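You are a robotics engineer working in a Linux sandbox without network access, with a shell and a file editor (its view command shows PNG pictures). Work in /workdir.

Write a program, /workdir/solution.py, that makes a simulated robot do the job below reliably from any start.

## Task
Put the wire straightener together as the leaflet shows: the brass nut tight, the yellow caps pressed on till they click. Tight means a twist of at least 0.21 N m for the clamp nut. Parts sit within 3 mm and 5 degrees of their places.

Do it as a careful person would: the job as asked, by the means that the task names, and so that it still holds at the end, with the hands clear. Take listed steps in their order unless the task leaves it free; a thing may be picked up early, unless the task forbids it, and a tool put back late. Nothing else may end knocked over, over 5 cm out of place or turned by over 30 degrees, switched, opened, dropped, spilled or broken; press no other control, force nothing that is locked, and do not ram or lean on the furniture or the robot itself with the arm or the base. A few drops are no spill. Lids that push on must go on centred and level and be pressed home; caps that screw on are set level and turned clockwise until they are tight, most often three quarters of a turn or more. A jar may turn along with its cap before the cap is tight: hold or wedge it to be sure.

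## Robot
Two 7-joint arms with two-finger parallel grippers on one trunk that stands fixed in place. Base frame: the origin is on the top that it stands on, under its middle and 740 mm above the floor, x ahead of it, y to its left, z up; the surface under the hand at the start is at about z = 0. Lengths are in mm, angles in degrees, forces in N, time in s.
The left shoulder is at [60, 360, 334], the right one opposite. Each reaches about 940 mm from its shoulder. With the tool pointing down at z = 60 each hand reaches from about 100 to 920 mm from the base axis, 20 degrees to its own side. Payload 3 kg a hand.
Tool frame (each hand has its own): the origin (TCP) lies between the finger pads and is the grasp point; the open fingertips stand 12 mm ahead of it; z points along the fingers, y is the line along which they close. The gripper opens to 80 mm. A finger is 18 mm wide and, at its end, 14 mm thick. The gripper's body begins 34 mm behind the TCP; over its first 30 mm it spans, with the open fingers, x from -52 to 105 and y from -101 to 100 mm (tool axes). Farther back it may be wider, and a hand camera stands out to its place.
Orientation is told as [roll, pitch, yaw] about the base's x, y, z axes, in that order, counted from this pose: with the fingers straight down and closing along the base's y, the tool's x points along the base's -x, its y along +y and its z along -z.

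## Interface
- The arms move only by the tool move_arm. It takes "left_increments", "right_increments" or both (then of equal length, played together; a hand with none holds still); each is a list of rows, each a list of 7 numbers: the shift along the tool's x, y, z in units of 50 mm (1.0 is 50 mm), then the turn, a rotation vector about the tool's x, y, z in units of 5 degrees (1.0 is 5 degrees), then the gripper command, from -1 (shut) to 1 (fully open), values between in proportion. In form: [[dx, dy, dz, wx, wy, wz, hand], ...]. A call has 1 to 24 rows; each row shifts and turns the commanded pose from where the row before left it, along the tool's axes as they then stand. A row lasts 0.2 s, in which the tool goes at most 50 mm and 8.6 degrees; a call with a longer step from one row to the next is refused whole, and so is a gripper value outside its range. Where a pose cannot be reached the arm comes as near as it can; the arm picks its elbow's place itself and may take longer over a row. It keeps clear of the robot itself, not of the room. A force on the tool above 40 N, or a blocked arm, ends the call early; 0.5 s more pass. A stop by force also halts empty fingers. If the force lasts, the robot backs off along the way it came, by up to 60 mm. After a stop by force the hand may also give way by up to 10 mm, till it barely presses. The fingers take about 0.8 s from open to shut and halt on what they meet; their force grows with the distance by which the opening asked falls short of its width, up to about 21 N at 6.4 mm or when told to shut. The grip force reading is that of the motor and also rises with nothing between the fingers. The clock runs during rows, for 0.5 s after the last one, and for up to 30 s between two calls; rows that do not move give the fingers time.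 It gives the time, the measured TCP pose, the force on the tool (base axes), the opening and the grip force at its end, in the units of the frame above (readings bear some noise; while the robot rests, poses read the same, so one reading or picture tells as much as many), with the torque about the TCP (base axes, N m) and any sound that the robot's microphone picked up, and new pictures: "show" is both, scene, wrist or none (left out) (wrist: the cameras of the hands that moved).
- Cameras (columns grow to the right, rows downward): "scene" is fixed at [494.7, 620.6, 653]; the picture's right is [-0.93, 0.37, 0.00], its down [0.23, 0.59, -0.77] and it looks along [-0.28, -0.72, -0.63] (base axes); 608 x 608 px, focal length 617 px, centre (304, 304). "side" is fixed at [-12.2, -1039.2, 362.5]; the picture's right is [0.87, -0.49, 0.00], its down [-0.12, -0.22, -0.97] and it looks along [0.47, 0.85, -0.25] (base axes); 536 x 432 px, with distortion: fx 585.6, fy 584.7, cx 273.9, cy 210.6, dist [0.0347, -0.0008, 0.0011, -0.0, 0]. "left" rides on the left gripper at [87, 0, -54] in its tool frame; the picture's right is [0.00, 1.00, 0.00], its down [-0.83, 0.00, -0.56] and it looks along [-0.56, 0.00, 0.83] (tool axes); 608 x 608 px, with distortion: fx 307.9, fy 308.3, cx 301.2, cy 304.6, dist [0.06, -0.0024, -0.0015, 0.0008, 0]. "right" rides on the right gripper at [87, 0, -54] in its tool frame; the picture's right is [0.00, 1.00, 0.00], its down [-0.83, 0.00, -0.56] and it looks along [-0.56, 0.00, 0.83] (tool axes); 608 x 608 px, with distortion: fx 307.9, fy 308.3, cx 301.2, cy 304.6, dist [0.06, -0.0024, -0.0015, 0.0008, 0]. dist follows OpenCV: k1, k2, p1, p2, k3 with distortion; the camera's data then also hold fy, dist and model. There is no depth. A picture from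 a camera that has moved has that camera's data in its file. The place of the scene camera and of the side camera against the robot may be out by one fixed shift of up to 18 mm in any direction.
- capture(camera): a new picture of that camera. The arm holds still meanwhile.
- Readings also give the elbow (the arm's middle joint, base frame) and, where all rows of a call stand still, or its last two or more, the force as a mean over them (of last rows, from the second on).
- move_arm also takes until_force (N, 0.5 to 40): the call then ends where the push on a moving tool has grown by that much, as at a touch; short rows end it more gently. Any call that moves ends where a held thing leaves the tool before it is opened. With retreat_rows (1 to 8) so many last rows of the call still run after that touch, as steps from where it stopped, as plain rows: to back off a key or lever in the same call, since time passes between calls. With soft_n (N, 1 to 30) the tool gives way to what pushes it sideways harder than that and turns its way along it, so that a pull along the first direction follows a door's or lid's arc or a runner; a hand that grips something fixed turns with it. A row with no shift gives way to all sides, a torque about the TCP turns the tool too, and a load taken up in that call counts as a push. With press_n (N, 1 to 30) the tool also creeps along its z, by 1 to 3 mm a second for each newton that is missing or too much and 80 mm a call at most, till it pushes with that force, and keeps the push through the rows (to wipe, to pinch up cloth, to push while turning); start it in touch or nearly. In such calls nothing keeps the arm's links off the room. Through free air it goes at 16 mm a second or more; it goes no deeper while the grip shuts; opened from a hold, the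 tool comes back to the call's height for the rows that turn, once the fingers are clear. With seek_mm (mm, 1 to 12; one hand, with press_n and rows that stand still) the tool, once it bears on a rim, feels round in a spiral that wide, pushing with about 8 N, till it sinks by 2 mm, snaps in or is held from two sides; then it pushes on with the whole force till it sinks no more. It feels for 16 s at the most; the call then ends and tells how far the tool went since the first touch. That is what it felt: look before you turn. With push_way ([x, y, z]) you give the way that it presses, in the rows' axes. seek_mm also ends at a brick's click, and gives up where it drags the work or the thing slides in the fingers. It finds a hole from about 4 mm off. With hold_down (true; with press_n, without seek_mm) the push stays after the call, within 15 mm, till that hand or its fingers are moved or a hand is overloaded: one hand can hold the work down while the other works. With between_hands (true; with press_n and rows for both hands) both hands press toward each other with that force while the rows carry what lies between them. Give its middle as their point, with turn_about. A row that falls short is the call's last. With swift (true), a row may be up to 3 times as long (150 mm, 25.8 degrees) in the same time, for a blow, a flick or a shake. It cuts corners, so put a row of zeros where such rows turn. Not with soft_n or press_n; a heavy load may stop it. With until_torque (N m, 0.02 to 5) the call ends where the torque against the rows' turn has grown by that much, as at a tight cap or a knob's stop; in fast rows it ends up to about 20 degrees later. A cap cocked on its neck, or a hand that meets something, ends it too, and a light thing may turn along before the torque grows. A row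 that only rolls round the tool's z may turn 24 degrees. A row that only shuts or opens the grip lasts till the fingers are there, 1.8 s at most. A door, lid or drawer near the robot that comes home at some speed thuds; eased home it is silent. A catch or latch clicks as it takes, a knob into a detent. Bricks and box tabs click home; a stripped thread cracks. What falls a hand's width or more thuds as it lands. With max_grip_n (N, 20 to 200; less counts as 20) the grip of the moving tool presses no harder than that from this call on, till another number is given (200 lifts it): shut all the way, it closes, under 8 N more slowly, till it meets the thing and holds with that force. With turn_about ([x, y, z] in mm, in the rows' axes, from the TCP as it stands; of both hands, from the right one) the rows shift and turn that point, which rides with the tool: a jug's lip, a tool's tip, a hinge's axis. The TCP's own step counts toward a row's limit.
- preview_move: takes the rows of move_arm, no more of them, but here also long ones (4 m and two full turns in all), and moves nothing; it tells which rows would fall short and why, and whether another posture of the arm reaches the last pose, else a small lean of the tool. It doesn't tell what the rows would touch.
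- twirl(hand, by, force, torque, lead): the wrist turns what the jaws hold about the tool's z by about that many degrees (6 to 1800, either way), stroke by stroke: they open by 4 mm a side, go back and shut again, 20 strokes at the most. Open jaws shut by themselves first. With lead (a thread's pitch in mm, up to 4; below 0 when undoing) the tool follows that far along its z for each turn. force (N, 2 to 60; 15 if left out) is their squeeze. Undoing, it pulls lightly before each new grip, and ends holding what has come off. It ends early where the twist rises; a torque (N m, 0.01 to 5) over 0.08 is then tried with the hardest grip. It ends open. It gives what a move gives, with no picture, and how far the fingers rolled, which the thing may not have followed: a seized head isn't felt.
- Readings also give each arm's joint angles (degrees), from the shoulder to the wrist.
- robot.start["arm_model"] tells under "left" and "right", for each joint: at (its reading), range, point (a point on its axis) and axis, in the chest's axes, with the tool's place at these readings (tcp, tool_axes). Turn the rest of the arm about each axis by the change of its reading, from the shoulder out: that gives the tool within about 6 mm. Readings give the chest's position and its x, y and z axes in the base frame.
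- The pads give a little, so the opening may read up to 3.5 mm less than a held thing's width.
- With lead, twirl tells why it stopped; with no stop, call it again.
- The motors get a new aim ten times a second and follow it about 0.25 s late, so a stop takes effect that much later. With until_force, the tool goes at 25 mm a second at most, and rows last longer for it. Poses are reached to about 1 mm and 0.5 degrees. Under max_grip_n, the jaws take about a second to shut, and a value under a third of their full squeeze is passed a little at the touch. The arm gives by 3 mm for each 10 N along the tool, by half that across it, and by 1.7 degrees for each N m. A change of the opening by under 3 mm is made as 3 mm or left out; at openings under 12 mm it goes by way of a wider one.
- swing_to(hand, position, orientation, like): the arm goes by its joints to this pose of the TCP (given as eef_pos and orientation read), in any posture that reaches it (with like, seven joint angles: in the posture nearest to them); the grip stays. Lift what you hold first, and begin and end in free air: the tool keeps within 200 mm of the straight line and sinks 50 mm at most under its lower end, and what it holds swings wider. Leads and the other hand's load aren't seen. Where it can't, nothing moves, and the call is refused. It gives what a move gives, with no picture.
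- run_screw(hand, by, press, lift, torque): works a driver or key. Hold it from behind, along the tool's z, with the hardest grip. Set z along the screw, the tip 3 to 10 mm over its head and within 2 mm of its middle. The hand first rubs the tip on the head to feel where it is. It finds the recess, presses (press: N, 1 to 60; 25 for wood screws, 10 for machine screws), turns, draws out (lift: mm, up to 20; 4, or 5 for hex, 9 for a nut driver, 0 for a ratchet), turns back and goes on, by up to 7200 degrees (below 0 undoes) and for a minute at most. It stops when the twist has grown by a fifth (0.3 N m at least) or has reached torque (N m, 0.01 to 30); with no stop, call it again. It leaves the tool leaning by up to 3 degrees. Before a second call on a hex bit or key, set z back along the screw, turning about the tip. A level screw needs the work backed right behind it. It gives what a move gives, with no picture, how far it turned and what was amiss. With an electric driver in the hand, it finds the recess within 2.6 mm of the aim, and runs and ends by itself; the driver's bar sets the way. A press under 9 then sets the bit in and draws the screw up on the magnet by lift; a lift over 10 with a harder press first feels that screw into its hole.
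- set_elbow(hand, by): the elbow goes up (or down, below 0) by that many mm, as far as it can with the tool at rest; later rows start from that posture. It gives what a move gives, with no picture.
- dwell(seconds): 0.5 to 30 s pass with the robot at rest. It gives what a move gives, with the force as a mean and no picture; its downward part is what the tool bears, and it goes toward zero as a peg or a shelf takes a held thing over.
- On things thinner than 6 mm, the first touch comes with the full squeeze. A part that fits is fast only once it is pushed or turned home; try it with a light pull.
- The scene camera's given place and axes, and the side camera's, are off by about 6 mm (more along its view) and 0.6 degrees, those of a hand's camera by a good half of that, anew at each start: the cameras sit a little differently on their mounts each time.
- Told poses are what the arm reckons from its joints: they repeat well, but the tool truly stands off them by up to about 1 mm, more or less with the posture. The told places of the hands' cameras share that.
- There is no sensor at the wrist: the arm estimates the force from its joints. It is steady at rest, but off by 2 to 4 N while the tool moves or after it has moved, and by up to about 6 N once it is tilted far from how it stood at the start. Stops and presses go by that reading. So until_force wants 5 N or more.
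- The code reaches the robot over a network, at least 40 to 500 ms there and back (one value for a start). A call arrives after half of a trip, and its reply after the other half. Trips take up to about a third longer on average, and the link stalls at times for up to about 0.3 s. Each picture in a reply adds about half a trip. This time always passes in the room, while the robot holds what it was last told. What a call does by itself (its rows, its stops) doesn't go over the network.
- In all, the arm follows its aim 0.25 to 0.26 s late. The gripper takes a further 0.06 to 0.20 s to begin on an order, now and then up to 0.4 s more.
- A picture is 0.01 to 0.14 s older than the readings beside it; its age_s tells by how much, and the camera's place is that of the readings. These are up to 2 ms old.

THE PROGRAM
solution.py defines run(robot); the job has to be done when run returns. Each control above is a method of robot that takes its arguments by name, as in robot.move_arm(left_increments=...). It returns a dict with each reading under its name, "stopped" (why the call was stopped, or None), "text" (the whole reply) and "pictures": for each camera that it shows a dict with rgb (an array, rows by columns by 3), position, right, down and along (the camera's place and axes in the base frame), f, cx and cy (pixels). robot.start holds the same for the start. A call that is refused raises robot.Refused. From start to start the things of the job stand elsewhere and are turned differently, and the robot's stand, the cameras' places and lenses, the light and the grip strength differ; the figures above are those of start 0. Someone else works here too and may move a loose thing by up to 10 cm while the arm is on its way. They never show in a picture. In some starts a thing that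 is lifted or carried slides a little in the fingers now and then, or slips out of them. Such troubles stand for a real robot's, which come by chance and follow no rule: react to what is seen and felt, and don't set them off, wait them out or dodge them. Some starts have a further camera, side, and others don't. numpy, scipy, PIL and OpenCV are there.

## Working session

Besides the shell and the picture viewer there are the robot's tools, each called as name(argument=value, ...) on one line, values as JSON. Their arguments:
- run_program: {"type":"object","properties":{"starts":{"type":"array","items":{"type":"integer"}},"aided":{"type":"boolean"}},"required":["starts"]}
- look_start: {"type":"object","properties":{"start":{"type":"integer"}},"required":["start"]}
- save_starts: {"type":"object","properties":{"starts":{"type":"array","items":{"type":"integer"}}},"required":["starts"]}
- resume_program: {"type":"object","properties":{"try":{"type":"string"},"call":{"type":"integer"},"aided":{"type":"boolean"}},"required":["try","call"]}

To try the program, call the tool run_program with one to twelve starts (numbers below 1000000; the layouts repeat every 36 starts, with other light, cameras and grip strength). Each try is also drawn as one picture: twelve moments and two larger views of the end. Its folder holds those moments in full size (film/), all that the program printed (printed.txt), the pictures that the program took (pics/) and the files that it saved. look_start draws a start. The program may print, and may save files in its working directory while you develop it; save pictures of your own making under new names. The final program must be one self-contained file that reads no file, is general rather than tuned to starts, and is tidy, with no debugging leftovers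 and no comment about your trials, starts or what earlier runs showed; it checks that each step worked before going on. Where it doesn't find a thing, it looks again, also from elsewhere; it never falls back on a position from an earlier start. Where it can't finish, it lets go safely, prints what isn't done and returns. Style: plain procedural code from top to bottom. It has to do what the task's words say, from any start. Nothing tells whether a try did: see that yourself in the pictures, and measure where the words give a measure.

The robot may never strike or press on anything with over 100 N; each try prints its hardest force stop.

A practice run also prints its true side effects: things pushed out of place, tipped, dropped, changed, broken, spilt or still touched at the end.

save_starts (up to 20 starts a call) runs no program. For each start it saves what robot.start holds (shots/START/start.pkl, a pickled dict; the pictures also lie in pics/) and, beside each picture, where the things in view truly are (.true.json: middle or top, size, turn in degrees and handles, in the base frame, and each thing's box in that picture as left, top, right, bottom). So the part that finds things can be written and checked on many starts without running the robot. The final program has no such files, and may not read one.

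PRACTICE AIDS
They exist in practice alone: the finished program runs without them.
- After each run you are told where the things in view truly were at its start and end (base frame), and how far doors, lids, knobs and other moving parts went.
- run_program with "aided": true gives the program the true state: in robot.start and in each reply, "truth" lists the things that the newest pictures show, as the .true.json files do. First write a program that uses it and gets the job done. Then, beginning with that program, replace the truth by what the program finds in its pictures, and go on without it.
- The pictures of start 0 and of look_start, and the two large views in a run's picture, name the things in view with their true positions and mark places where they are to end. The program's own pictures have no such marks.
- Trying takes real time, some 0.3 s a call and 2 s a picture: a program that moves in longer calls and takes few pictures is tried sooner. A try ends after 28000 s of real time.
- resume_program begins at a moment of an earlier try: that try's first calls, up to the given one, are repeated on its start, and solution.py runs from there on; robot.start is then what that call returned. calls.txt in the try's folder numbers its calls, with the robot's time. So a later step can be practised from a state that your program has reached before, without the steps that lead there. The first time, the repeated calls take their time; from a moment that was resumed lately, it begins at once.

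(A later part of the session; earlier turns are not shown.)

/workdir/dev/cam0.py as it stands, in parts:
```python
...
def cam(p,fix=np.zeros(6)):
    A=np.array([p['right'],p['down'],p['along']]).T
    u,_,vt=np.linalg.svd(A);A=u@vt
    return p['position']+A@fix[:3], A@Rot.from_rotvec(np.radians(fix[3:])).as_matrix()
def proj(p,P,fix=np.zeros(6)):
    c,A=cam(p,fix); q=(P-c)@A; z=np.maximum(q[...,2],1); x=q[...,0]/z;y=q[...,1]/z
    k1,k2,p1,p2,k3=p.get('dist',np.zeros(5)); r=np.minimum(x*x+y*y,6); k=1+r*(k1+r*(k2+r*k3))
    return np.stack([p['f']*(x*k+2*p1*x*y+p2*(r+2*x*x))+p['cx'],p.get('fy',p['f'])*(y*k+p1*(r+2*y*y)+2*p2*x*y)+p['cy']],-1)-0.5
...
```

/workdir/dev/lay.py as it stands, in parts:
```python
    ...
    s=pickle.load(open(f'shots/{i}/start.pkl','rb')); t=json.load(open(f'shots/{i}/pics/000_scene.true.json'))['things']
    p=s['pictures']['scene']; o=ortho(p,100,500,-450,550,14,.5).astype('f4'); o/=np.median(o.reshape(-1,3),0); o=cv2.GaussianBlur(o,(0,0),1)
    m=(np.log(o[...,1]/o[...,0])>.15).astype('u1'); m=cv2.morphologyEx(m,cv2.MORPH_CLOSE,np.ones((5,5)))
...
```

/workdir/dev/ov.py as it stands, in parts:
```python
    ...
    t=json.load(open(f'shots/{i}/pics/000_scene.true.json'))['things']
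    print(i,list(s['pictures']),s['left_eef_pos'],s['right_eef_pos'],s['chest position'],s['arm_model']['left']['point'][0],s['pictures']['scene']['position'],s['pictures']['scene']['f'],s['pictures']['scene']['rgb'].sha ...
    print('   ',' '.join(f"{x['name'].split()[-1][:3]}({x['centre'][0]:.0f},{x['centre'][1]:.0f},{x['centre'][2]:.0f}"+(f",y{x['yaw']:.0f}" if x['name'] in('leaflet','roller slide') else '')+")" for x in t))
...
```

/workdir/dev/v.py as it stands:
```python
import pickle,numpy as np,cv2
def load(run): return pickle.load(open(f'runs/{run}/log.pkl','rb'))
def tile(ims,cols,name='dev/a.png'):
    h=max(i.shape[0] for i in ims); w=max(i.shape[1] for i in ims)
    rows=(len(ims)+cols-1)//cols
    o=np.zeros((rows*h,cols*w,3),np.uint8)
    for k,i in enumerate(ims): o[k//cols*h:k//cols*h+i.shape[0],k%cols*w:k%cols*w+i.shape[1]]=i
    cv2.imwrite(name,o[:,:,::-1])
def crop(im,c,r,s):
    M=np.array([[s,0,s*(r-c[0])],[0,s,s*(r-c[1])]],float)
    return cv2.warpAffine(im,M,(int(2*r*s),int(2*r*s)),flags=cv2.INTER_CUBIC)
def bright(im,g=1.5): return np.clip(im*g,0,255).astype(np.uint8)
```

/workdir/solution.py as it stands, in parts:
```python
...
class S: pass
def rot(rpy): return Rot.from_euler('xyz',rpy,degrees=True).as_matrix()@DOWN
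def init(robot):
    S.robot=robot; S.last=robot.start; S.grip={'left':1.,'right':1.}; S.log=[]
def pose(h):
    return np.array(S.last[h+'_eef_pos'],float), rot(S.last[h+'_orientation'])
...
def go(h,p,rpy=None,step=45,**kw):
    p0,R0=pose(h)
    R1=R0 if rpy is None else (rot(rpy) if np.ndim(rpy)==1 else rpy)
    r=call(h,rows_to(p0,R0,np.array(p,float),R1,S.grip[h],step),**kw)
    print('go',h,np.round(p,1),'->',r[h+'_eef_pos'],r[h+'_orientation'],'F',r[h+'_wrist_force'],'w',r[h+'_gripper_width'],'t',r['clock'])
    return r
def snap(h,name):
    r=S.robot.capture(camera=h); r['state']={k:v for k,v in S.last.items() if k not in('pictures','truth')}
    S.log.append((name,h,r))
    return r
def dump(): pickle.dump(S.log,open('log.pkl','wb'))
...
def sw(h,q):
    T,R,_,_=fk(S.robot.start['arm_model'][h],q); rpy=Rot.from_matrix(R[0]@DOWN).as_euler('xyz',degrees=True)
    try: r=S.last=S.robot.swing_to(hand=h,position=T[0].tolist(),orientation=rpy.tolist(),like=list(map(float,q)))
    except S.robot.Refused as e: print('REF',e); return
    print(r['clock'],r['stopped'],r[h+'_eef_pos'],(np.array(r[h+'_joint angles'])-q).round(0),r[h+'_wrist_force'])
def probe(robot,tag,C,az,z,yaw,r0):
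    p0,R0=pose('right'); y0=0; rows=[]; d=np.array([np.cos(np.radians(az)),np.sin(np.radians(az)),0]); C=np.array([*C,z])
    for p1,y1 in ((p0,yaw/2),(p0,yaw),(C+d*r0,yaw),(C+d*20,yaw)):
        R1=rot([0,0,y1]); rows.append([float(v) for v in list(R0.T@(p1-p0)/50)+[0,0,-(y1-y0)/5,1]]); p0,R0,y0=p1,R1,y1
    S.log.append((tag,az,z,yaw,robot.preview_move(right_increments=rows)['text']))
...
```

```bash
cd /workdir
python3 - <<'E'
s=open('solution.py').read()
s=s[:s.index('def probe')]+'''
def probe(robot,tag,C,az,z,yaw,r0,lean):
    p0,R0=pose('right'); rows=[]; d=np.array([np.cos(np.radians(az)),np.sin(np.radians(az)),0]); C=np.array([*C,z])
    for p1,y1,l in ((p0,yaw/2,0),(p0,yaw,0),(C+d*r0,yaw,lean),(C+d*20,yaw,lean)):
        R1=rot([0,l,y1]); rows.append([float(v) for v in list(R0.T@(p1-p0)/50)+list(Rot.from_matrix(R0.T@R1).as_rotvec(degrees=True)/5)+[0.5]]); p0,R0=p1,R1
    S.log.append((tag,az,lean,yaw,robot.preview_move(right_increments=rows)['text']))
def run(robot):
    init(robot)
    go('left',[400,-44,400])
    sw('left',np.array([45,-45,0,110,0,115,0.]))
    go('right',[350,-50,150],[0,0,0])
    for lean in (0,-7,-14,-21,-28):
        for az in (-90,-64,-45,-15,10):
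            for dy in (-30,-15,0,15,30): probe(robot,'base',(60,360),az,14,az+180+dy,230,lean)
    pickle.dump(S.log,open('probe.pkl','wb')); S.log=[]
    go('right',[330,-100,200],[0,0,0])
    S.robot.move_arm(right_increments=[[0]*6+[0]]*5); S.grip['right']=0
    go('left',[380,150,420],[0,0,-45]); go('left',[330,200,250],[0,-56,-90])
    for yaw in (0,45,90,180):
        go('right',[330,-100,200],[0,0,yaw]); snap('left','hand')
    dump()
'''
open('solution.py','w').write(s)
E
```

```text
(no output)
```

run_program(starts=[0])

```text
start 0: the program ran to its end; ended at 42 s after 140 calls; force stops 0; side effects: none; picture: runs/011_start0/film.png
truly, at the start (base frame, mm): roller slide middle [430.0, -232.0, 19.0], turned 74.0 degrees; grooved roller middle [537.0, 161.0, 8.0], turned 81.0 degrees; grooved roller middle [331.0, 87.0, 8.0], turned 162.0 degrees; grooved roller middle [193.0, 83.0, 8.0], turned 0.0 degrees; grooved roller middle [422.0, -111.0, 8.0], turned -137.0 degrees; grooved roller middle [100.0, 224.0, 8.0], turned 165.0 degrees; wire guide middle [473.0, 61.0, 17.0], turned 113.0 degrees; wire guide middle [416.0, 129.0, 17.0], turned -56.0 degrees; clamp nut middle [539.0, -542.0, 18.0], turned 120.0 degrees; stud cap middle [255.0, -291.0, 8.0], turned 123.0 degrees; stud cap middle [254.0, -469.0, 8.0], turned -88.0 degrees; stud cap middle [402.0, -352.0, 8.0], turned -22.0 degrees; stud cap middle [335.0, -403.0, 8.0], turned 162.0 degrees; stud cap middle [218.0, -191.0, 8.0], turned 41.0 degrees; leaflet middle [616.0, -140.0, 133.0], turned -91.0 degrees
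truly, at the end (base frame, mm): roller slide middle [430.0, -232.0, 19.0], turned 74.0 degrees; grooved roller middle [537.0, 161.0, 8.0], turned 81.0 degrees; grooved roller middle [331.0, 87.0, 8.0], turned 162.0 degrees; grooved roller middle [193.0, 83.0, 8.0], turned 0.0 degrees; grooved roller middle [422.0, -111.0, 8.0], turned -137.0 degrees; grooved roller middle [100.0, 224.0, 8.0], turned 165.0 degrees; wire guide middle [473.0, 61.0, 17.0], turned 113.0 degrees; wire guide middle [416.0, 129.0, 17.0], turned -56.0 degrees; clamp nut middle [539.0, -542.0, 18.0], turned 120.0 degrees; stud cap middle [255.0, -291.0, 8.0], turned 123.0 degrees; stud cap middle [254.0, -469.0, 8.0], turned -88.0 degrees; stud cap middle [402.0, -352.0, 8.0], turned -22.0 degrees; stud cap middle [335.0, -403.0, 8.0], turned 162.0 degrees; stud cap middle [218.0, -191.0, 8.0], turned 41.0 degrees; leaflet middle [616.0, -140.0, 133.0], turned -91.0 degrees
go left [400 -44 400] -> [399.4, -43.7, 400.3] [0.0, -0.1, 0.0] F [-0.7, -0.3, -0.2] w 80.1 t 1.6
3.6 None [226.4, 194.0, 645.5] [ 2. -0. -1.  0. -0. -0.  1.] [-0.7, -1.3, -0.5]
go right [350 -50 150] -> [349.9, -50.5, 149.1] [-0.1, -0.1, 0.0] F [-0.8, 0.0, 0.1] w 80.1 t 6.6
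go right [ 330 -100  200] -> [330.4, -99.4, 200.5] [0.3, -0.2, 0.0] F [-0.8, -1.2, -1.6] w 80.1 t 25.6
go left [380 150 420] -> [380.6, 150.5, 419.5] [0.3, 0.3, -45.2] F [-1.2, 0.4, 1.2] w 80.1 t 29.6
go left [330 200 250] -> [329.8, 199.3, 250.0] [0.5, -56.3, -90.2] F [0.3, -2.0, 1.9] w 80.1 t 32.9
go right [ 330 -100  200] -> [330.2, -100.2, 200.2] [0.1, -0.1, 0.0] F [-0.5, -0.3, -0.3] w 40.0 t 33.8
go right [ 330 -100  200] -> [329.6, -99.6, 200.2] [-0.2, 0.3, 45.0] F [-0.3, -1.6, -0.3] w 40.0 t 35.8
go right [ 330 -100  200] -> [330.5, -100.2, 199.7] [0.1, -0.3, 90.2] F [0.1, -1.8, -1.7] w 40.0 t 38.0
go right [ 330 -100  200] -> [330.5, -99.9, 199.7] [0.0, 0.0, 179.8] F [0.3, -2.2, -1.3] w 40.0 t 41.3
```

```bash
cd /workdir; python3 - <<'E'
import pickle,re,glob,collections,sys
sys.path.insert(0,'dev')
from v import *; from cam0 import *; from kin0 import rot
L=pickle.load(open(sorted(glob.glob('runs/*/probe.pkl'))[-1],'rb'))
d=collections.defaultdict(list)
for tag,az,z,yaw,t in L:
    m=re.search(r'\(row (\d): (.*?); short by ([\d.]+)',t)
    d[az,z].append('ok' if not m else (f"{float(m[3])+20:.0f}" if m[1]=='4' else 'r'+m[1])+('b' if 'body' in m[2] else 'o' if 'other' in m[2] else 'j'))
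for k in sorted(d): print(k,*d[k])
L=pickle.load(open(sorted(glob.glob('runs/*/log.pkl'))[-1],'rb')); ims=[]
for k,ax in ((0,0),(2,1),(3,0)):
    nm,h,r=L[k]; p=r['pictures'][h]; s=r['state']; R=rot(s['right_orientation']); s3=2.2
    A,B=np.meshgrid(np.arange(-130,130,1/s3),np.arange(-290,25,1/s3)); Q=np.zeros(A.shape+(3,)); Q[...,ax]=A; Q[...,2]=B
    uv=proj(p,Q@R.T+s['right_eef_pos']).astype('f4'); im=bright(cv2.remap(p['rgb'],uv[...,0],uv[...,1],cv2.INTER_CUBIC),1.3); g=im.copy()
    for a in range(-120,130,20): cv2.line(g,(int((a+130)*s3),0),(int((a+130)*s3),999),(255,255,0)); cv2.putText(im,str(a),(int((a+130)*s3),10),0,.35,(255,0,0))
    for b in range(-280,25,20): cv2.line(g,(0,int((b+290)*s3)),(999,int((b+290)*s3)),(255,255,0)); cv2.putText(im,str(b),(0,int((b+290)*s3)),0,.35,(255,0,0))
    ims.append(cv2.addWeighted(im,.75,g,.25,0)); print(R.T@(p['position']-s['right_eef_pos']))
tile(ims,3)
E
```

```text
(-90, -28) r3b r3b r3b 132b r3b
(-90, -21) r3b r3b r3b 138b 140b
(-90, -14) r3b r3b r3b 146b 145b
(-90, -7) r3b r3b 150b 153b 150b
(-90, 0) r3b 158b 155b 158b 159b
(-64, -28) 134b 133b 130b 133b 136b
(-64, -21) 141b 141b 138b 141b 142b
(-64, -14) 147b 147b 145b 147b 147b
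(-64, -7) 153b 154b 151b 154b 153b
(-64, 0) 158b 159b 158b 159b 159b
(-45, -28) 135b 133b 130b 133b 135b
(-45, -21) 142b 141b 138b 141b 142b
(-45, -14) 147b 149b 146b 149b 149b
(-45, -7) 154b 154b 153b 154b 154b
(-45, 0) 158b 160b 158b 160b 158b
(-15, -28) 134b 133b 129b 132b 134b
(-15, -21) 141b 139b 137b 139b 141b
(-15, -14) 146b 147b 145b 146b 147b
(-15, -7) 151b 153b 151b 153b 153b
(-15, 0) 157b 159b 156b 159b 158b
(10, -28) 132b r3j r3j r3j r3j
(10, -21) 137b r3j r3j r3j r3j
(10, -14) 143b r3j r3j r3j r3j
(10, -7) 153b 155b r3j r3j r3j
(10, 0) 205o 205o 205o 205o 188o
[ 1.87956930e-01  3.92411446e+02 -6.21546120e+00]
[-392.53271993   -0.86075399   -5.34629658]
[  -1.76903105 -392.19621432   -7.4       ]
```

View /workdir/dev/a.png

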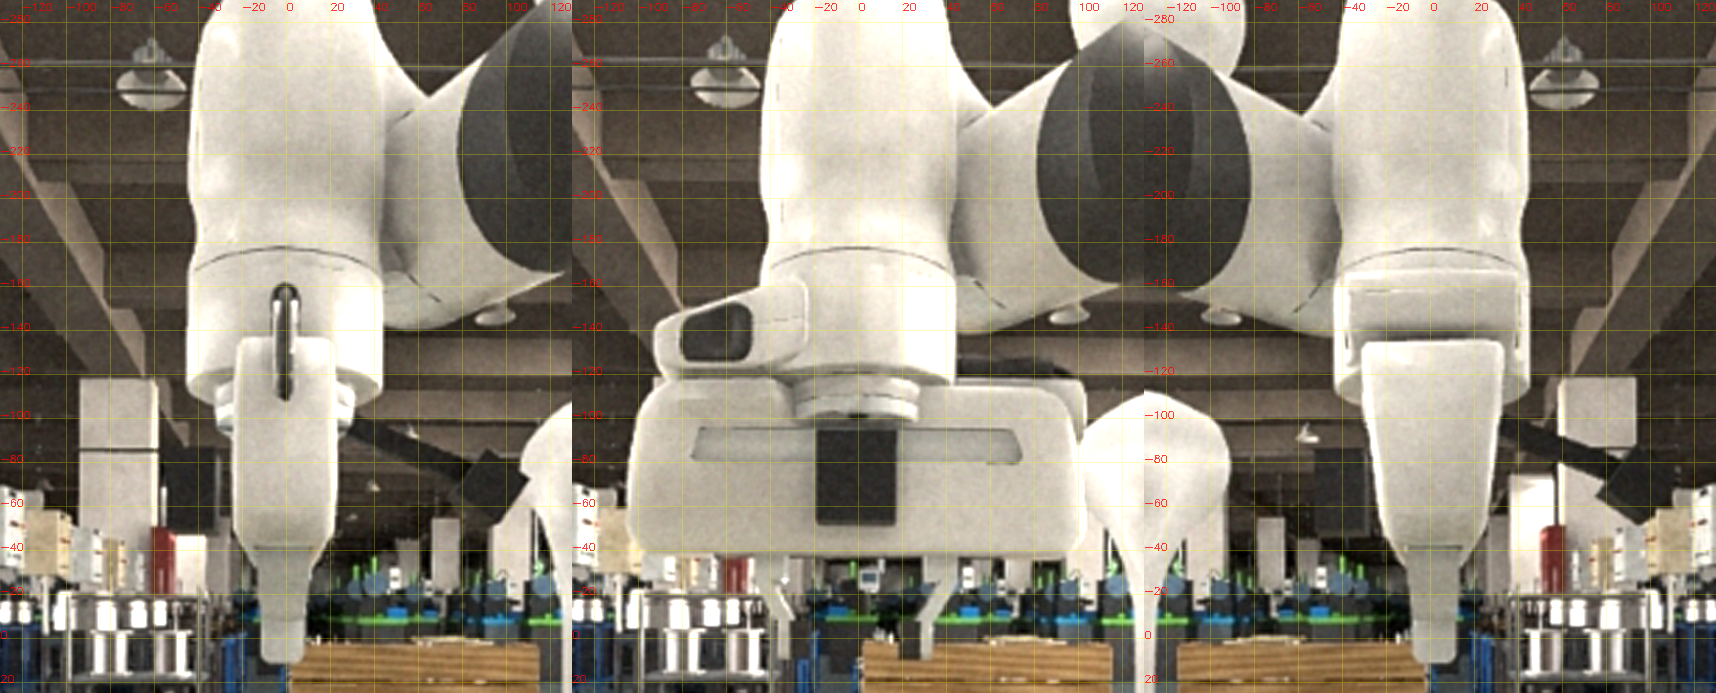

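```bash
cd /workdir
mkdir -p src; cat > src/10_head.py <<'E'
"""Assembles the wire straightener in the leaflet's order.

Slide, clamp nut, three rollers on the plate, two on the slide, five caps, two wire guides.
Lengths are in mm and angles in degrees; a pose is a 4 x 4 matrix in the base frame.
"""
from types import SimpleNamespace

import cv2
import numpy as np
from scipy.ndimage import map_coordinates
from scipy.optimize import least_squares
from scipy.spatial.distance import cdist
from scipy.spatial.transform import Rotation

HANDS = ("left", "right")
OTHER = {"left": "right", "right": "left"}
SIDE = {"left": 1.0, "right": -1.0}

# The plate's frame lies on the table under its middle, y along it, x toward the slide's pins.
PLATE_TOP = 14.0
PLATE_STUDS = [(-31.5, y) for y in (-64.0, 0.0, 64.0)]
SLIDE_STUDS = [(4.5, y) for y in (-32.0, 32.0)]
PINS = [(37.5, y) for y in (-42.0, 0.0, 42.0)]
SOCKETS = [(-13.5, y) for y in (-118.0, 118.0)]
BOLTS = [(x, y) for x in (-48.5, 48.5) for y in (-135.5, 135.5)]

# A part's frame lies in the middle of its underside.
HEIGHT = {"slide": 37.0, "nut": 36.0, "roller": 16.0, "cap": 15.0, "guide": 34.0}
COUNT = {"slide": 1, "nut": 1, "roller": 5, "cap": 5, "guide": 2}

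LEAFLET_HALF_WIDTH, LEAFLET_DEPTH, LEAFLET_HEIGHT, LEAFLET_RUN = 210.0, 193.0, 265.0, 135.0

S = SimpleNamespace()


# ---------------------------------------------------------------- poses

def frame(x=0.0, y=0.0, z=0.0, yaw=0.0, pitch=0.0, roll=0.0):
    pose = np.eye(4)
    pose[:3, :3] = Rotation.from_euler("xyz", [roll, pitch, yaw], degrees=True).as_matrix()
    pose[:3, 3] = x, y, z
    return pose


DOWN = frame(pitch=180)


def nudge(step):
    """The pose made of a shift and a rotation vector."""
    pose = np.eye(4)
    pose[:3, :3] = Rotation.from_rotvec(step[3:], degrees=True).as_matrix()
    pose[:3, 3] = step[:3]
    return pose


def step_between(a, b):
    """Shift and rotation vector that lead from a to b, in the axes of a."""
    d = np.linalg.inv(a) @ b
    return np.r_[d[:3, 3], Rotation.from_matrix(d[:3, :3]).as_rotvec(degrees=True)]


def apply(pose, points):
    return points @ pose[:3, :3].T + pose[:3, 3]


def raised(pose, by):
    return frame(z=by) @ pose


def yaw_of(pose):
    return np.degrees(np.arctan2(-pose[0, 1], pose[1, 1]))


def wrap(angle, period=360.0):
    return (angle + period / 2) % period - period / 2


def apart(a, b):
    return np.linalg.norm(a[:2, 3] - b[:2, 3])


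def ring(x, y, z, radius, n=32):
    a = np.linspace(0, 2 * np.pi, n, endpoint=False)
    return np.c_[x + radius * np.cos(a), y + radius * np.sin(a), np.full(n, z)]


def grid(*axes):
    return np.stack(np.meshgrid(*axes, indexing="ij"), -1).reshape(-1, len(axes)).astype(float)

E
cat > src/20_arm.py <<'E'

# ---------------------------------------------------------------- kinematics

def forward(hand, q):
    """Tool poses, joint points and joint axes for rows of joint angles."""
    model = S.model[hand]
    angle = np.radians(np.atleast_2d(q) - model["at"])
    turn = np.tile(np.eye(3), (len(angle), 1, 1))
    shift = np.tile(S.chest, (len(angle), 1))
    points, axes = [], []
    for j, (point, axis) in enumerate(zip(model["point"], model["axis"])):
        points.append(turn @ point + shift)
        axes.append(turn @ axis)
        k = np.cross(np.eye(3), axis / np.linalg.norm(axis))
        a = angle[:, j, None, None]
        turn = turn @ (np.eye(3) + np.sin(a) * k + (1 - np.cos(a)) * (k @ k))
        shift = points[-1] - turn @ point
    tool = np.tile(np.eye(4), (len(angle), 1, 1))
    tool[:, :3, :3] = turn @ model["tool_axes"].T
    tool[:, :3, 3] = turn @ model["tcp"] + shift
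    return tool, np.stack(points, 1), np.stack(axes, 1)


def inverse(hand, q, goal, rounds=25, spare=4.0):
    """Moves each row of joint angles to the goal by least motion; tells which rows got there."""
    low, high = S.model[hand]["range"].T + [[spare], [-spare]]
    q = np.clip(np.atleast_2d(q), low, high)
    for _ in range(rounds + 1):
        tool, points, axes = forward(hand, q)
        turn = goal[..., :3, :3] @ tool[:, :3, :3].transpose(0, 2, 1)
        error = np.c_[(goal[..., :3, 3] - tool[:, :3, 3]) / 300, Rotation.from_matrix(turn).as_rotvec()]
        there = np.abs(error).max(1) < 1e-3
        if there.all():
            break
        columns = np.concatenate([np.cross(axes, tool[:, None, :3, 3] - points) / 300, axes], 2)
        for _ in range(2):
            square = columns.transpose(0, 2, 1) @ columns + 2e-4 * np.eye(6)
            step = np.degrees(columns @ np.linalg.solve(square, error[..., None]))[..., 0]
            stuck = ((q <= low) & (step < 0)) | ((q >= high) & (step > 0))
            columns = columns * ~stuck[..., None]
        q = np.clip(q + step / np.maximum(1, np.abs(step).max(1, keepdims=True) / 20), low, high)
    return q, there


def awkwardness(hand, q):
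    """Grows near the joints' ends and with a swung elbow or a flipped wrist."""
    low, high = S.model[hand]["range"].T
    cramped = np.maximum(0, 22 - np.minimum(q - low, high - q))
    swung = np.abs(np.sin(np.radians(q[:, 1])) * np.sin(np.radians(q[:, 2])))
    return (cramped ** 2).sum(1) / 10 + 40 * swung + 0.05 * np.abs(q[:, 2]) + 0.15 * np.abs(q[:, 4])


def postures(hand, goal):
    """Distinct joint angles that put the tool at the goal, the easiest first."""
    x, y = goal[:2, 3] - S.model[hand]["point"][0][:2]
    bearing = -SIDE[hand] * np.degrees(np.arctan2(y, x))
    seeds = [[0, 10, 0, 130, 0, 55], [0, 50, 0, 70, 0, 60]]
    for s in (1, -1):
        seeds += [[0, 20, 10 * s, 157, 145 * s, -8], [-20 * s, 20, 35 * s, 158, 145 * s, -15],
                  [0, 20, 12 * s, 160, 100 * s, -5], [-35 * s, 35, 45 * s, 130, -25 * s, 50],
                  [-55 * s, 55, 65 * s, 150, -60 * s, 45]]
    q = np.c_[seeds, np.zeros(len(seeds))]
    q[:, 6] = wrap(bearing + SIDE[hand] * yaw_of(goal) - q[:, 4] + 45) - 45
    q[:, 0] += bearing
    q, there = inverse(hand, q, goal)
    q = q[there]
    kept = []
    for row in q[np.argsort(awkwardness(hand, q))]:
        if all(np.abs(row - k).max() > 12 for k in kept):
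            kept.append(row)
    return kept


# ---------------------------------------------------------------- clearance

def hand_balls(opening):
    """The hand as balls (x, y, z, radius) in the tool frame."""
    half = opening / 2
    balls = [grid([-14, 0, 14], np.linspace(-95, 95, 18), [-44], [8]),
             grid([0], np.linspace(-80, 80, 7), [-64, -95], [24]),
             grid([-44], [-9, 9], [-58, -76], [10]),
             grid([0], [0], [-125, -165, -205, -250], [47]),
             [[0, -66, -138, 30], [65, 0, -79, 9], [48, 0, -87, 9]]]
    for s in (1, -1):
        balls += [grid([-6, 0, 6], [s * (half + 3), s * (half + 11)], [9, 2, -6], [3]),
                  grid([-4, 4], [s * (half + 14)], [-17], [7]), grid([-4, 4], [s * (half + 19)], [-29], [7]),
                  [[92, 9 * s, -60, 8], [100, 9 * s, -72, 8], [83, 9 * s, -66, 8]]]
    return np.vstack(balls)


def link_balls(points, axes):
    """Balls round the shoulder and upper arm, and round the elbow, forearm and wrist."""
    def ball(centre, radius):
        return np.c_[centre, np.full(len(centre), radius)]

    shoulder, elbow, wrist = points[:, 1], points[:, 3], points[:, 4]
    upper = [ball(shoulder + k * axes[:, 1], 62) for k in (-70, 0, 70)]
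    upper += [ball(shoulder + t * (points[:, 2] - shoulder), 66) for t in (0.25, 0.5, 0.75)]
    back = axes[:, 4] * np.sign(((elbow - wrist) * axes[:, 4]).sum(1, keepdims=True))
    lower = [ball(elbow + k * axes[:, 3], 62) for k in (-52, 52)]
    lower += [ball(wrist + k * back, 60) for k in (310, 250, 200)]
    lower += [ball(wrist + k * back + aside * axes[:, 5], radius)
              for k, aside, radius in ((140, 55, 48), (75, 78, 44), (0, 78, 52), (0, 8, 52))]
    return np.stack(upper, 1), np.stack(lower, 1)


def block(pose, x, y, half_x, half_y, radius, top):
    """An upright solid on the table: a rectangle widened by a radius."""
    return np.r_[apply(pose, np.array([x, y, 0.0]))[:2], yaw_of(pose), half_x, half_y, radius, pose[2, 3] + top]


def part_blocks(part):
    pose = part.pose
    if part.kind == "slide":
        return [block(pose, 0, 0, 29, 56, 0, 12.5)] + [block(pose, -17, y, 0, 0, 5, 37) for y in (-32, 32)]
    if part.kind == "guide":
        return [block(pose, 0, 0, 8, 14, 0, 34)]
    return [block(pose, 0, 0, 0, 0, {"nut": 16, "roller": 20, "cap": 11}[part.kind], HEIGHT[part.kind])]


def obstacles(but=None):
    """Everything low that stands on the table."""
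    blocks = [block(np.eye(4), 0, 0, 0, 0, 50, 60), block(np.eye(4), -25, 0, 90, 22, 3, 110)]
    if S.plate is not None:
        blocks += [block(S.plate, 0, 0, 62.5, 150, 0, PLATE_TOP)]
        blocks += [block(S.plate, x, y, 0, 0, r, top) for x, y in PLATE_STUDS for r, top in ((5, 53), (10, 28))]
        blocks += [block(S.plate, x, y, 0, 0, 4, 40) for x, y in PINS]
        blocks += [block(S.plate, x, y, 19.5, 13.5, 0, 28) for x, y in SOCKETS]
        blocks += [block(S.plate, x, y, 0, 0, 8, 22) for x, y in BOLTS]
    for part in S.loose + S.fitted:
        if part is not but:
            blocks += part_blocks(part)
    return np.array(blocks)


def gap_to_blocks(balls, blocks):
    gap = np.inf
    balls = balls[balls[:, 2] - balls[:, 3] < blocks[:, 6].max() + 30]
    for x, y, yaw, half_x, half_y, radius, top in blocks:
        near = balls[np.hypot(balls[:, 0] - x, balls[:, 1] - y) - balls[:, 3] < half_x + half_y + radius + 30]
        if len(near):
            local = np.abs((near[:, :2] - [x, y]) @ frame(yaw=yaw)[:2, :2]) - [half_x, half_y]
            beside = np.linalg.norm(np.maximum(local, 0), axis=1) - radius
            outside = np.hypot(np.maximum(beside, 0), np.maximum(near[:, 2] - top, 0))
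            gap = min(gap, (outside - near[:, 3]).min())
    return gap


def gap_to_leaflet(balls):
    """Until the leaflet is found, all that is lower than its top counts as taken."""
    if S.leaflet is None:
        return (balls[:, 2] - balls[:, 3] - LEAFLET_HEIGHT)[balls[:, 0] + balls[:, 3] > 380].min(initial=np.inf)
    x, y, z = apply(np.linalg.inv(S.leaflet), balls[:, :3]).T
    before = (z * LEAFLET_RUN - x * LEAFLET_HEIGHT) / np.hypot(LEAFLET_RUN, LEAFLET_HEIGHT)
    profile = np.max([before, z - LEAFLET_HEIGHT, x - LEAFLET_DEPTH], 0)
    outside = np.hypot(np.maximum(profile, 0), np.maximum(np.abs(y) - LEAFLET_HALF_WIDTH, 0))
    return (outside - balls[:, 3]).min()


def gap_to_trunk(balls):
    """To the zones that the robot keeps free round the feet of its arms and its mast."""
    feet = [block(np.eye(4), *S.model[h]["point"][0][:2], 0, 0, radius, top)
            for h in HANDS for radius, top in ((103, 190), (90, 330))]
    mast = np.hypot(balls[:, 0] + 0.11 * np.maximum(balls[:, 2] - 60, 0), balls[:, 1]) - 28 - balls[:, 3]
    return min(gap_to_blocks(balls, np.array(feet)), mast.min())


def place_balls(tools, balls):
    centres = balls[:, :3] @ tools[:, :3, :3].transpose(0, 2, 1) + tools[:, None, :3, 3]
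    return np.c_[centres.reshape(-1, 3), np.tile(balls[:, 3], len(tools))]


def balls_room(balls, blocks, keep):
    """How much more than the wanted distance the balls keep from everything but the other arm."""
    table = (balls[:, 2] - balls[:, 3]).min()
    return min(gap_to_blocks(balls, blocks) - keep, table - keep + 0.5,
               gap_to_leaflet(balls) - keep - 5, gap_to_trunk(balls))


def arm_room(hand, q, balls, blocks, keep):
    """The same for a whole arm at rows of joint angles, the other arm included."""
    tools, points, axes = forward(hand, q)
    upper, lower = (b.reshape(-1, 4) for b in link_balls(points, axes))
    room = balls_room(np.vstack([lower, place_balls(tools, balls)]), blocks, keep)
    mine = np.vstack([upper, lower, place_balls(tools, balls[balls[:, 3] > 7])])
    theirs = whole_arm(OTHER[hand])
    between = cdist(mine[:, :3], theirs[:, :3]) - mine[:, 3:] - theirs[:, 3]
    return min(room, between.min() - 20)


def whole_arm(hand):
    tools, points, axes = forward(hand, joints(hand))
    balls = hand_balls(80)
    return np.vstack([b[0] for b in link_balls(points, axes)] + [place_balls(tools, balls[balls[:, 3] > 8])])


# ---------------------------------------------------------------- moving

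PARKED = np.array([10.0, -45, 0, 115, 0, 110, -20])


def joints(hand):
    return np.array(S.reading[hand + "_joint angles"], float)


def tool_pose(hand):
    roll, pitch, yaw = S.reading[hand + "_orientation"]
    return frame(*S.reading[hand + "_eef_pos"], yaw, pitch, roll) @ DOWN


def width(hand):
    return S.reading[hand + "_gripper_width"]


def rows_for(hand, goal, stride):
    step = step_between(tool_pose(hand), goal)
    n = int(max(1, np.ceil(np.linalg.norm(step[:3]) / stride), np.ceil(np.linalg.norm(step[3:]) / 6)))
    turns = [Rotation.from_rotvec(step[3:] * i / n, degrees=True) for i in range(n)]
    return [np.r_[t.inv().apply(step[:3]) / n / 50, step[3:] / n / 5] for t in turns]


def play(hand, rows, **options):
    """Runs rows of shifts and turns with the present grip; returns why they stopped early, if so."""
    rows = [[float(v) for v in row] + [float(S.opening[hand] / 40 - 1)] for row in rows]
    for i in range(0, len(rows), 24):
        S.reading = S.robot.move_arm(**{hand + "_increments": rows[i:i + 24]}, **options)
        if S.reading["stopped"]:
            break
    return S.reading["stopped"]


def move(hand, goal, stride=20.0, **options):
    return play(hand, rows_for(hand, goal, stride), **options)


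def set_jaws(hand, opening):
    if opening != S.opening[hand]:
        S.opening[hand] = opening
        play(hand, np.zeros((2, 6)))


def level_leg(hand, a, b):
    """Waypoints from one posture to another that keep the tool's height and lean in between."""
    t = np.linspace(0, 1, int(np.abs(b - a).max() / 30) + 2)[1:, None]
    q = a + t * (b - a)
    if len(q) > 1:
        ends = forward(hand, [a, b])[0]
        goals = forward(hand, q[:-1])[0]
        between = ends[0, :3, 2:] + t[:-1, None] * (ends[1, :3, 2:] - ends[0, :3, 2:])
        axis = between[:, :, 0] / np.linalg.norm(between[:, :, 0], axis=1, keepdims=True)
        goals[:, :3, :3] = Rotation.from_rotvec(np.cross(goals[:, :3, 2], axis)).as_matrix() @ goals[:, :3, :3]
        goals[:, 2, 3] = between[:, 2, 1]
        q[:-1] = inverse(hand, q[:-1], goals, rounds=5)[0]
    return q


def densely(path):
    return np.vstack([np.linspace(a, b, int(np.abs(b - a).max() / 2) + 2) for a, b in zip(path, path[1:])])


def stopover(hand, q, rise, spread):
    """A posture near q, higher and shifted at random, with the tool pointing down."""
    tool = forward(hand, q)[0][0]
    x, y = tool[:2, 3] + S.random.normal(0, spread, 2)
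    goal = frame(x, y, tool[2, 3] + rise, yaw_of(tool) + S.random.normal(0, spread / 3)) @ DOWN
    return inverse(hand, q + S.random.normal(0, spread / 8, 7), goal, rounds=8)[0][0]


def find_route(hand, start, end, balls, tries=80):
    """Clear waypoints between two postures: direct if possible, else by stopovers."""
    blocks = obstacles()
    slack = min(0, arm_room(hand, start, balls, blocks, 8) - 0.5)
    for attempt in range(tries):
        reach = min(1, attempt / 30)
        shares = [[], [0.5], [0.0, 1.0]][attempt] if attempt < 3 else np.sort(S.random.random(attempt % 2 + 1))
        stops = [stopover(hand, start + s * (end - start), 20 + 150 * reach * S.random.random(), 110 * reach)
                 for s in shares]
        if stops and arm_room(hand, np.array(stops), balls, blocks, 8) < 0:
            continue
        corners = [start, *stops, end]
        path = np.vstack([start] + [level_leg(hand, a, b) for a, b in zip(corners, corners[1:])])
        if arm_room(hand, densely(path), balls, blocks, 8) >= slack:
            return path[1:]
    return None


def swing(hand, q):
    tool = forward(hand, q)[0][0]
    angles = Rotation.from_matrix((tool @ DOWN)[:3, :3]).as_euler("xyz", degrees=True)
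    try:
        S.reading = S.robot.swing_to(hand=hand, position=tool[:3, 3].tolist(), orientation=angles.tolist(),
                                     like=q.tolist())
    except S.robot.Refused:
        return "refused"
    return S.reading["stopped"]


def travel(hand, q, load=None):
    """Takes the arm to a posture by a clear route. A load is given as balls in the tool frame."""
    balls = hand_balls(width(hand))
    if load is not None:
        balls = np.vstack([balls, load])
    for _ in range(3):
        if np.abs(joints(hand) - q).max() < 1:
            return True
        route = find_route(hand, joints(hand), q, balls)
        if route is None:
            return False
        stopped = next(filter(None, (swing(hand, waypoint) for waypoint in route)), None)
        if stopped != "refused":
            return not stopped
    return False


def park(hand):
    return np.abs(joints(hand) - PARKED).max() < 8 or travel(hand, PARKED)


def go_to(hand, goal):
    """Takes the empty hand to a pose in free air, with the other arm out of the way."""
    park(OTHER[hand])
    balls, blocks = hand_balls(width(hand)), obstacles()
    return any(arm_room(hand, q, balls, blocks, 10) >= 0 and travel(hand, q) for q in postures(hand, goal)[:3])

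E
cat > src/90_run.py <<'E'

def begin(robot):
    S.robot, S.reading = robot, robot.start
    S.model = {h: {k: np.array(v) for k, v in robot.start["arm_model"][h].items()} for h in HANDS}
    S.chest = np.array(robot.start["chest position"], float)
    S.opening = {h: 80.0 for h in HANDS}
    S.random = np.random.default_rng(0)
    S.plate = S.leaflet = None
    S.loose, S.fitted = [], []
E
cat > dev/wrap.py <<'E'


import pickle as _pk, time as _tm, traceback as _tb
_run = run
_LOG = []
class _Spy:
    def __init__(s, r): s.r = r; s.start = r.start; s.Refused = r.Refused
    def __getattr__(s, name):
        def f(**kw):
            try: out = getattr(s.r, name)(**kw)
            except s.r.Refused as e:
                _LOG.append((name, kw, 'REFUSED ' + str(e))); print('   refused', name, str(e)[:100]); raise
            rec = dict(out); rec['pictures'] = {c: {k: v for k, v in p.items() if k != 'rgb'} | {'png': cv2.imencode('.png', p['rgb'])[1]} for c, p in out['pictures'].items()}
            _LOG.append((name, kw, rec)); return out
        return f
def _note(*a): _LOG.append(('note', a, None))
def run(robot):
    t = _tm.time(); c = _tm.process_time()
    _LOG.append(('start', {}, {k: v for k, v in robot.start.items() if k != 'pictures'}))
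    try: _run(_Spy(robot))
    finally:
        _pk.dump(_LOG, open('log.pkl', 'wb')); print('real %.0f s, cpu %.0f s' % (_tm.time() - t, _tm.process_time() - c))
E
cat > dev/build.py <<'E'
import sys,glob,re
src=''.join(open(f).read() for f in sorted(glob.glob('src/*.py')))
clean=''.join(l for l in src.splitlines(True) if not l.rstrip().endswith('#D'))
open('dev/prog.py','w').write(src+'\ndef _note(*a): pass\n')
if len(sys.argv)>1:
    extra=''.join(open(f).read() for f in sys.argv[2:])
    open('solution.py','w').write(src+'\n'+extra+open('dev/wrap.py').read())
else: open('solution.py','w').write(clean.rstrip()+'\n')
compile(open('solution.py').read(),'solution.py','exec')
E
cat > dev/t1.py <<'E'
def run(robot):
    begin(robot)
    for h in HANDS:
        t=tool_pose(h); move(h, raised(t, 400-t[2,3]), 40)
    for h in HANDS:
        s=SIDE[h]
        for x,y,z,yaw,lean in ((340,200,520,-15,10),(430,130,350,0,34),(430,450,350,0,34),(500,380,350,0,10)):
            if go_to(h, frame(x,s*y,z,s*yaw,lean)@DOWN): robot.capture(camera=h)
            else: print('no',h,x,y)
E
python3 dev/build.py dbg dev/t1.py
```

```text
(no output)
```

run_program(starts=[0,6,29])

```text
start 0: the program ran to its end; ended at 33 s after 28 calls; force stops 0; side effects: none; picture: runs/012_start0/film.png
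truly, at the start (base frame, mm): roller slide middle [430.0, -232.0, 19.0], turned 74.0 degrees; grooved roller middle [537.0, 161.0, 8.0], turned 81.0 degrees; grooved roller middle [331.0, 87.0, 8.0], turned 162.0 degrees; grooved roller middle [193.0, 83.0, 8.0], turned 0.0 degrees; grooved roller middle [422.0, -111.0, 8.0], turned -137.0 degrees; grooved roller middle [100.0, 224.0, 8.0], turned 165.0 degrees; wire guide middle [473.0, 61.0, 17.0], turned 113.0 degrees; wire guide middle [416.0, 129.0, 17.0], turned -56.0 degrees; clamp nut middle [539.0, -542.0, 18.0], turned 120.0 degrees; stud cap middle [255.0, -291.0, 8.0], turned 123.0 degrees; stud cap middle [254.0, -469.0, 8.0], turned -88.0 degrees; stud cap middle [402.0, -352.0, 8.0], turned -22.0 degrees; stud cap middle [335.0, -403.0, 8.0], turned 162.0 degrees; stud cap middle [218.0, -191.0, 8.0], turned 41.0 degrees; leaflet middle [616.0, -140.0, 133.0], turned -91.0 degrees
truly, at the end (base frame, mm): roller slide middle [430.0, -232.0, 19.0], turned 74.0 degrees; grooved roller middle [537.0, 161.0, 8.0], turned 81.0 degrees; grooved roller middle [331.0, 87.0, 8.0], turned 162.0 degrees; grooved roller middle [193.0, 83.0, 8.0], turned 0.0 degrees; grooved roller middle [422.0, -111.0, 8.0], turned -137.0 degrees; grooved roller middle [100.0, 224.0, 8.0], turned 165.0 degrees; wire guide middle [473.0, 61.0, 17.0], turned 113.0 degrees; wire guide middle [416.0, 129.0, 17.0], turned -56.0 degrees; clamp nut middle [539.0, -542.0, 18.0], turned 120.0 degrees; stud cap middle [255.0, -291.0, 8.0], turned 123.0 degrees; stud cap middle [254.0, -469.0, 8.0], turned -88.0 degrees; stud cap middle [402.0, -352.0, 8.0], turned -22.0 degrees; stud cap middle [335.0, -403.0, 8.0], turned 162.0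 degrees; stud cap middle [218.0, -191.0, 8.0], turned 41.0 degrees; leaflet middle [616.0, -140.0, 133.0], turned -91.0 degrees
real 33 s, cpu 1 s

start 6: the program ran to its end; ended at 37 s after 28 calls; force stops 0; side effects: none; picture: runs/012_start6/film.png
truly, at the start (base frame, mm): roller slide middle [262.0, -335.0, 19.0], turned 81.0 degrees; grooved roller middle [400.0, 289.0, 8.0], turned 30.0 degrees; grooved roller middle [204.0, 425.0, 8.0], turned 148.0 degrees; grooved roller middle [406.0, 372.0, 8.0], turned -101.0 degrees; grooved roller middle [332.0, 516.0, 8.0], turned -141.0 degrees; grooved roller middle [253.0, 510.0, 8.0], turned -51.0 degrees; wire guide middle [323.0, -66.0, 17.0], turned -98.0 degrees; wire guide middle [400.0, 78.0, 17.0], turned -98.0 degrees; clamp nut middle [333.0, -127.0, 18.0], turned 47.0 degrees; stud cap middle [155.0, 226.0, 8.0], turned -163.0 degrees; stud cap middle [372.0, 21.0, 8.0], turned 6.0 degrees; stud cap middle [391.0, -47.0, 8.0], turned 50.0 degrees; stud cap middle [148.0, 138.0, 8.0], turned -130.0 degrees; stud cap middle [107.0, -5.0, 8.0], turned -129.0 degrees; leaflet middle [563.0, 48.0, 133.0], turned -86.0 degrees; leaflet middle [871.0, 100.0, 133.0], turned 90.0 degrees
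truly, at the end (base frame, mm): roller slide middle [262.0, -335.0, 19.0], turned 81.0 degrees; grooved roller middle [400.0, 289.0, 8.0], turned 30.0 degrees; grooved roller middle [204.0, 425.0, 8.0], turned 148.0 degrees; grooved roller middle [406.0, 372.0, 8.0], turned -101.0 degrees; grooved roller middle [332.0, 516.0, 8.0], turned -141.0 degrees; grooved roller middle [253.0, 510.0, 8.0], turned -51.0 degrees; wire guide middle [323.0, -66.0, 17.0], turned -98.0 degrees; wire guide middle [400.0, 78.0, 17.0], turned -98.0 degrees; clamp nut middle [333.0, -127.0, 18.0], turned 47.0 degrees; stud cap middle [155.0, 226.0, 8.0], turned -163.0 degrees; stud cap middle [372.0, 21.0, 8.0], turned 6.0 degrees; stud cap middle [391.0, -47.0, 8.0], turned 50.0 degrees; stud cap middle [148.0, 138.0, 8.0], turned -130.0 degrees; stud cap middle [107.0, -5.0, 8.0], turned -129.0 degrees
real 34 s, cpu 1 s

start 29: the program ran to its end; ended at 37 s after 31 calls; force stops 0; side effects: none; picture: runs/012_start29/film.png
truly, at the start (base frame, mm): roller slide middle [270.0, -24.0, 19.0], turned 153.0 degrees; grooved roller middle [212.0, 489.0, 8.0], turned 9.0 degrees; grooved roller middle [311.0, 471.0, 8.0], turned 122.0 degrees; grooved roller middle [92.0, 569.0, 8.0], turned 104.0 degrees; grooved roller middle [406.0, 318.0, 8.0], turned 15.0 degrees; grooved roller middle [198.0, 367.0, 8.0], turned -177.0 degrees; wire guide middle [307.0, 534.0, 17.0], turned -129.0 degrees; wire guide middle [260.0, 430.0, 17.0], turned -2.0 degrees; clamp nut middle [103.0, 67.0, 18.0], turned -170.0 degrees; stud cap middle [445.0, -34.0, 8.0], turned 150.0 degrees; stud cap middle [393.0, 167.0, 8.0], turned -172.0 degrees; stud cap middle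 [167.0, 72.0, 8.0], turned 20.0 degrees; stud cap middle [380.0, -145.0, 8.0], turned 176.0 degrees; stud cap middle [404.0, -195.0, 8.0], turned 127.0 degrees; leaflet middle [583.0, 211.0, 133.0], turned -88.0 degrees; leaflet middle [871.0, 200.0, 133.0], turned 90.0 degrees
truly, at the end (base frame, mm): roller slide middle [270.0, -24.0, 19.0], turned 153.0 degrees; grooved roller middle [212.0, 489.0, 8.0], turned 9.0 degrees; grooved roller middle [311.0, 471.0, 8.0], turned 122.0 degrees; grooved roller middle [92.0, 569.0, 8.0], turned 104.0 degrees; grooved roller middle [406.0, 318.0, 8.0], turned 15.0 degrees; grooved roller middle [198.0, 367.0, 8.0], turned -177.0 degrees; wire guide middle [307.0, 534.0, 17.0], turned -129.0 degrees; wire guide middle [260.0, 430.0, 17.0], turned -2.0 degrees; clamp nut middle [103.0, 67.0, 18.0], turned -170.0 degrees; stud cap middle [445.0, -34.0, 8.0], turned 150.0 degrees; stud cap middle [393.0, 167.0, 8.0], turned -172.0 degrees; stud cap middle [167.0, 72.0, 8.0], turned 20.0 degrees; stud cap middle [380.0, -145.0, 8.0], turned 176.0 degrees; stud cap middle [404.0, -195.0, 8.0], turned 127.0 degrees
real 38 s, cpu 1 s
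```

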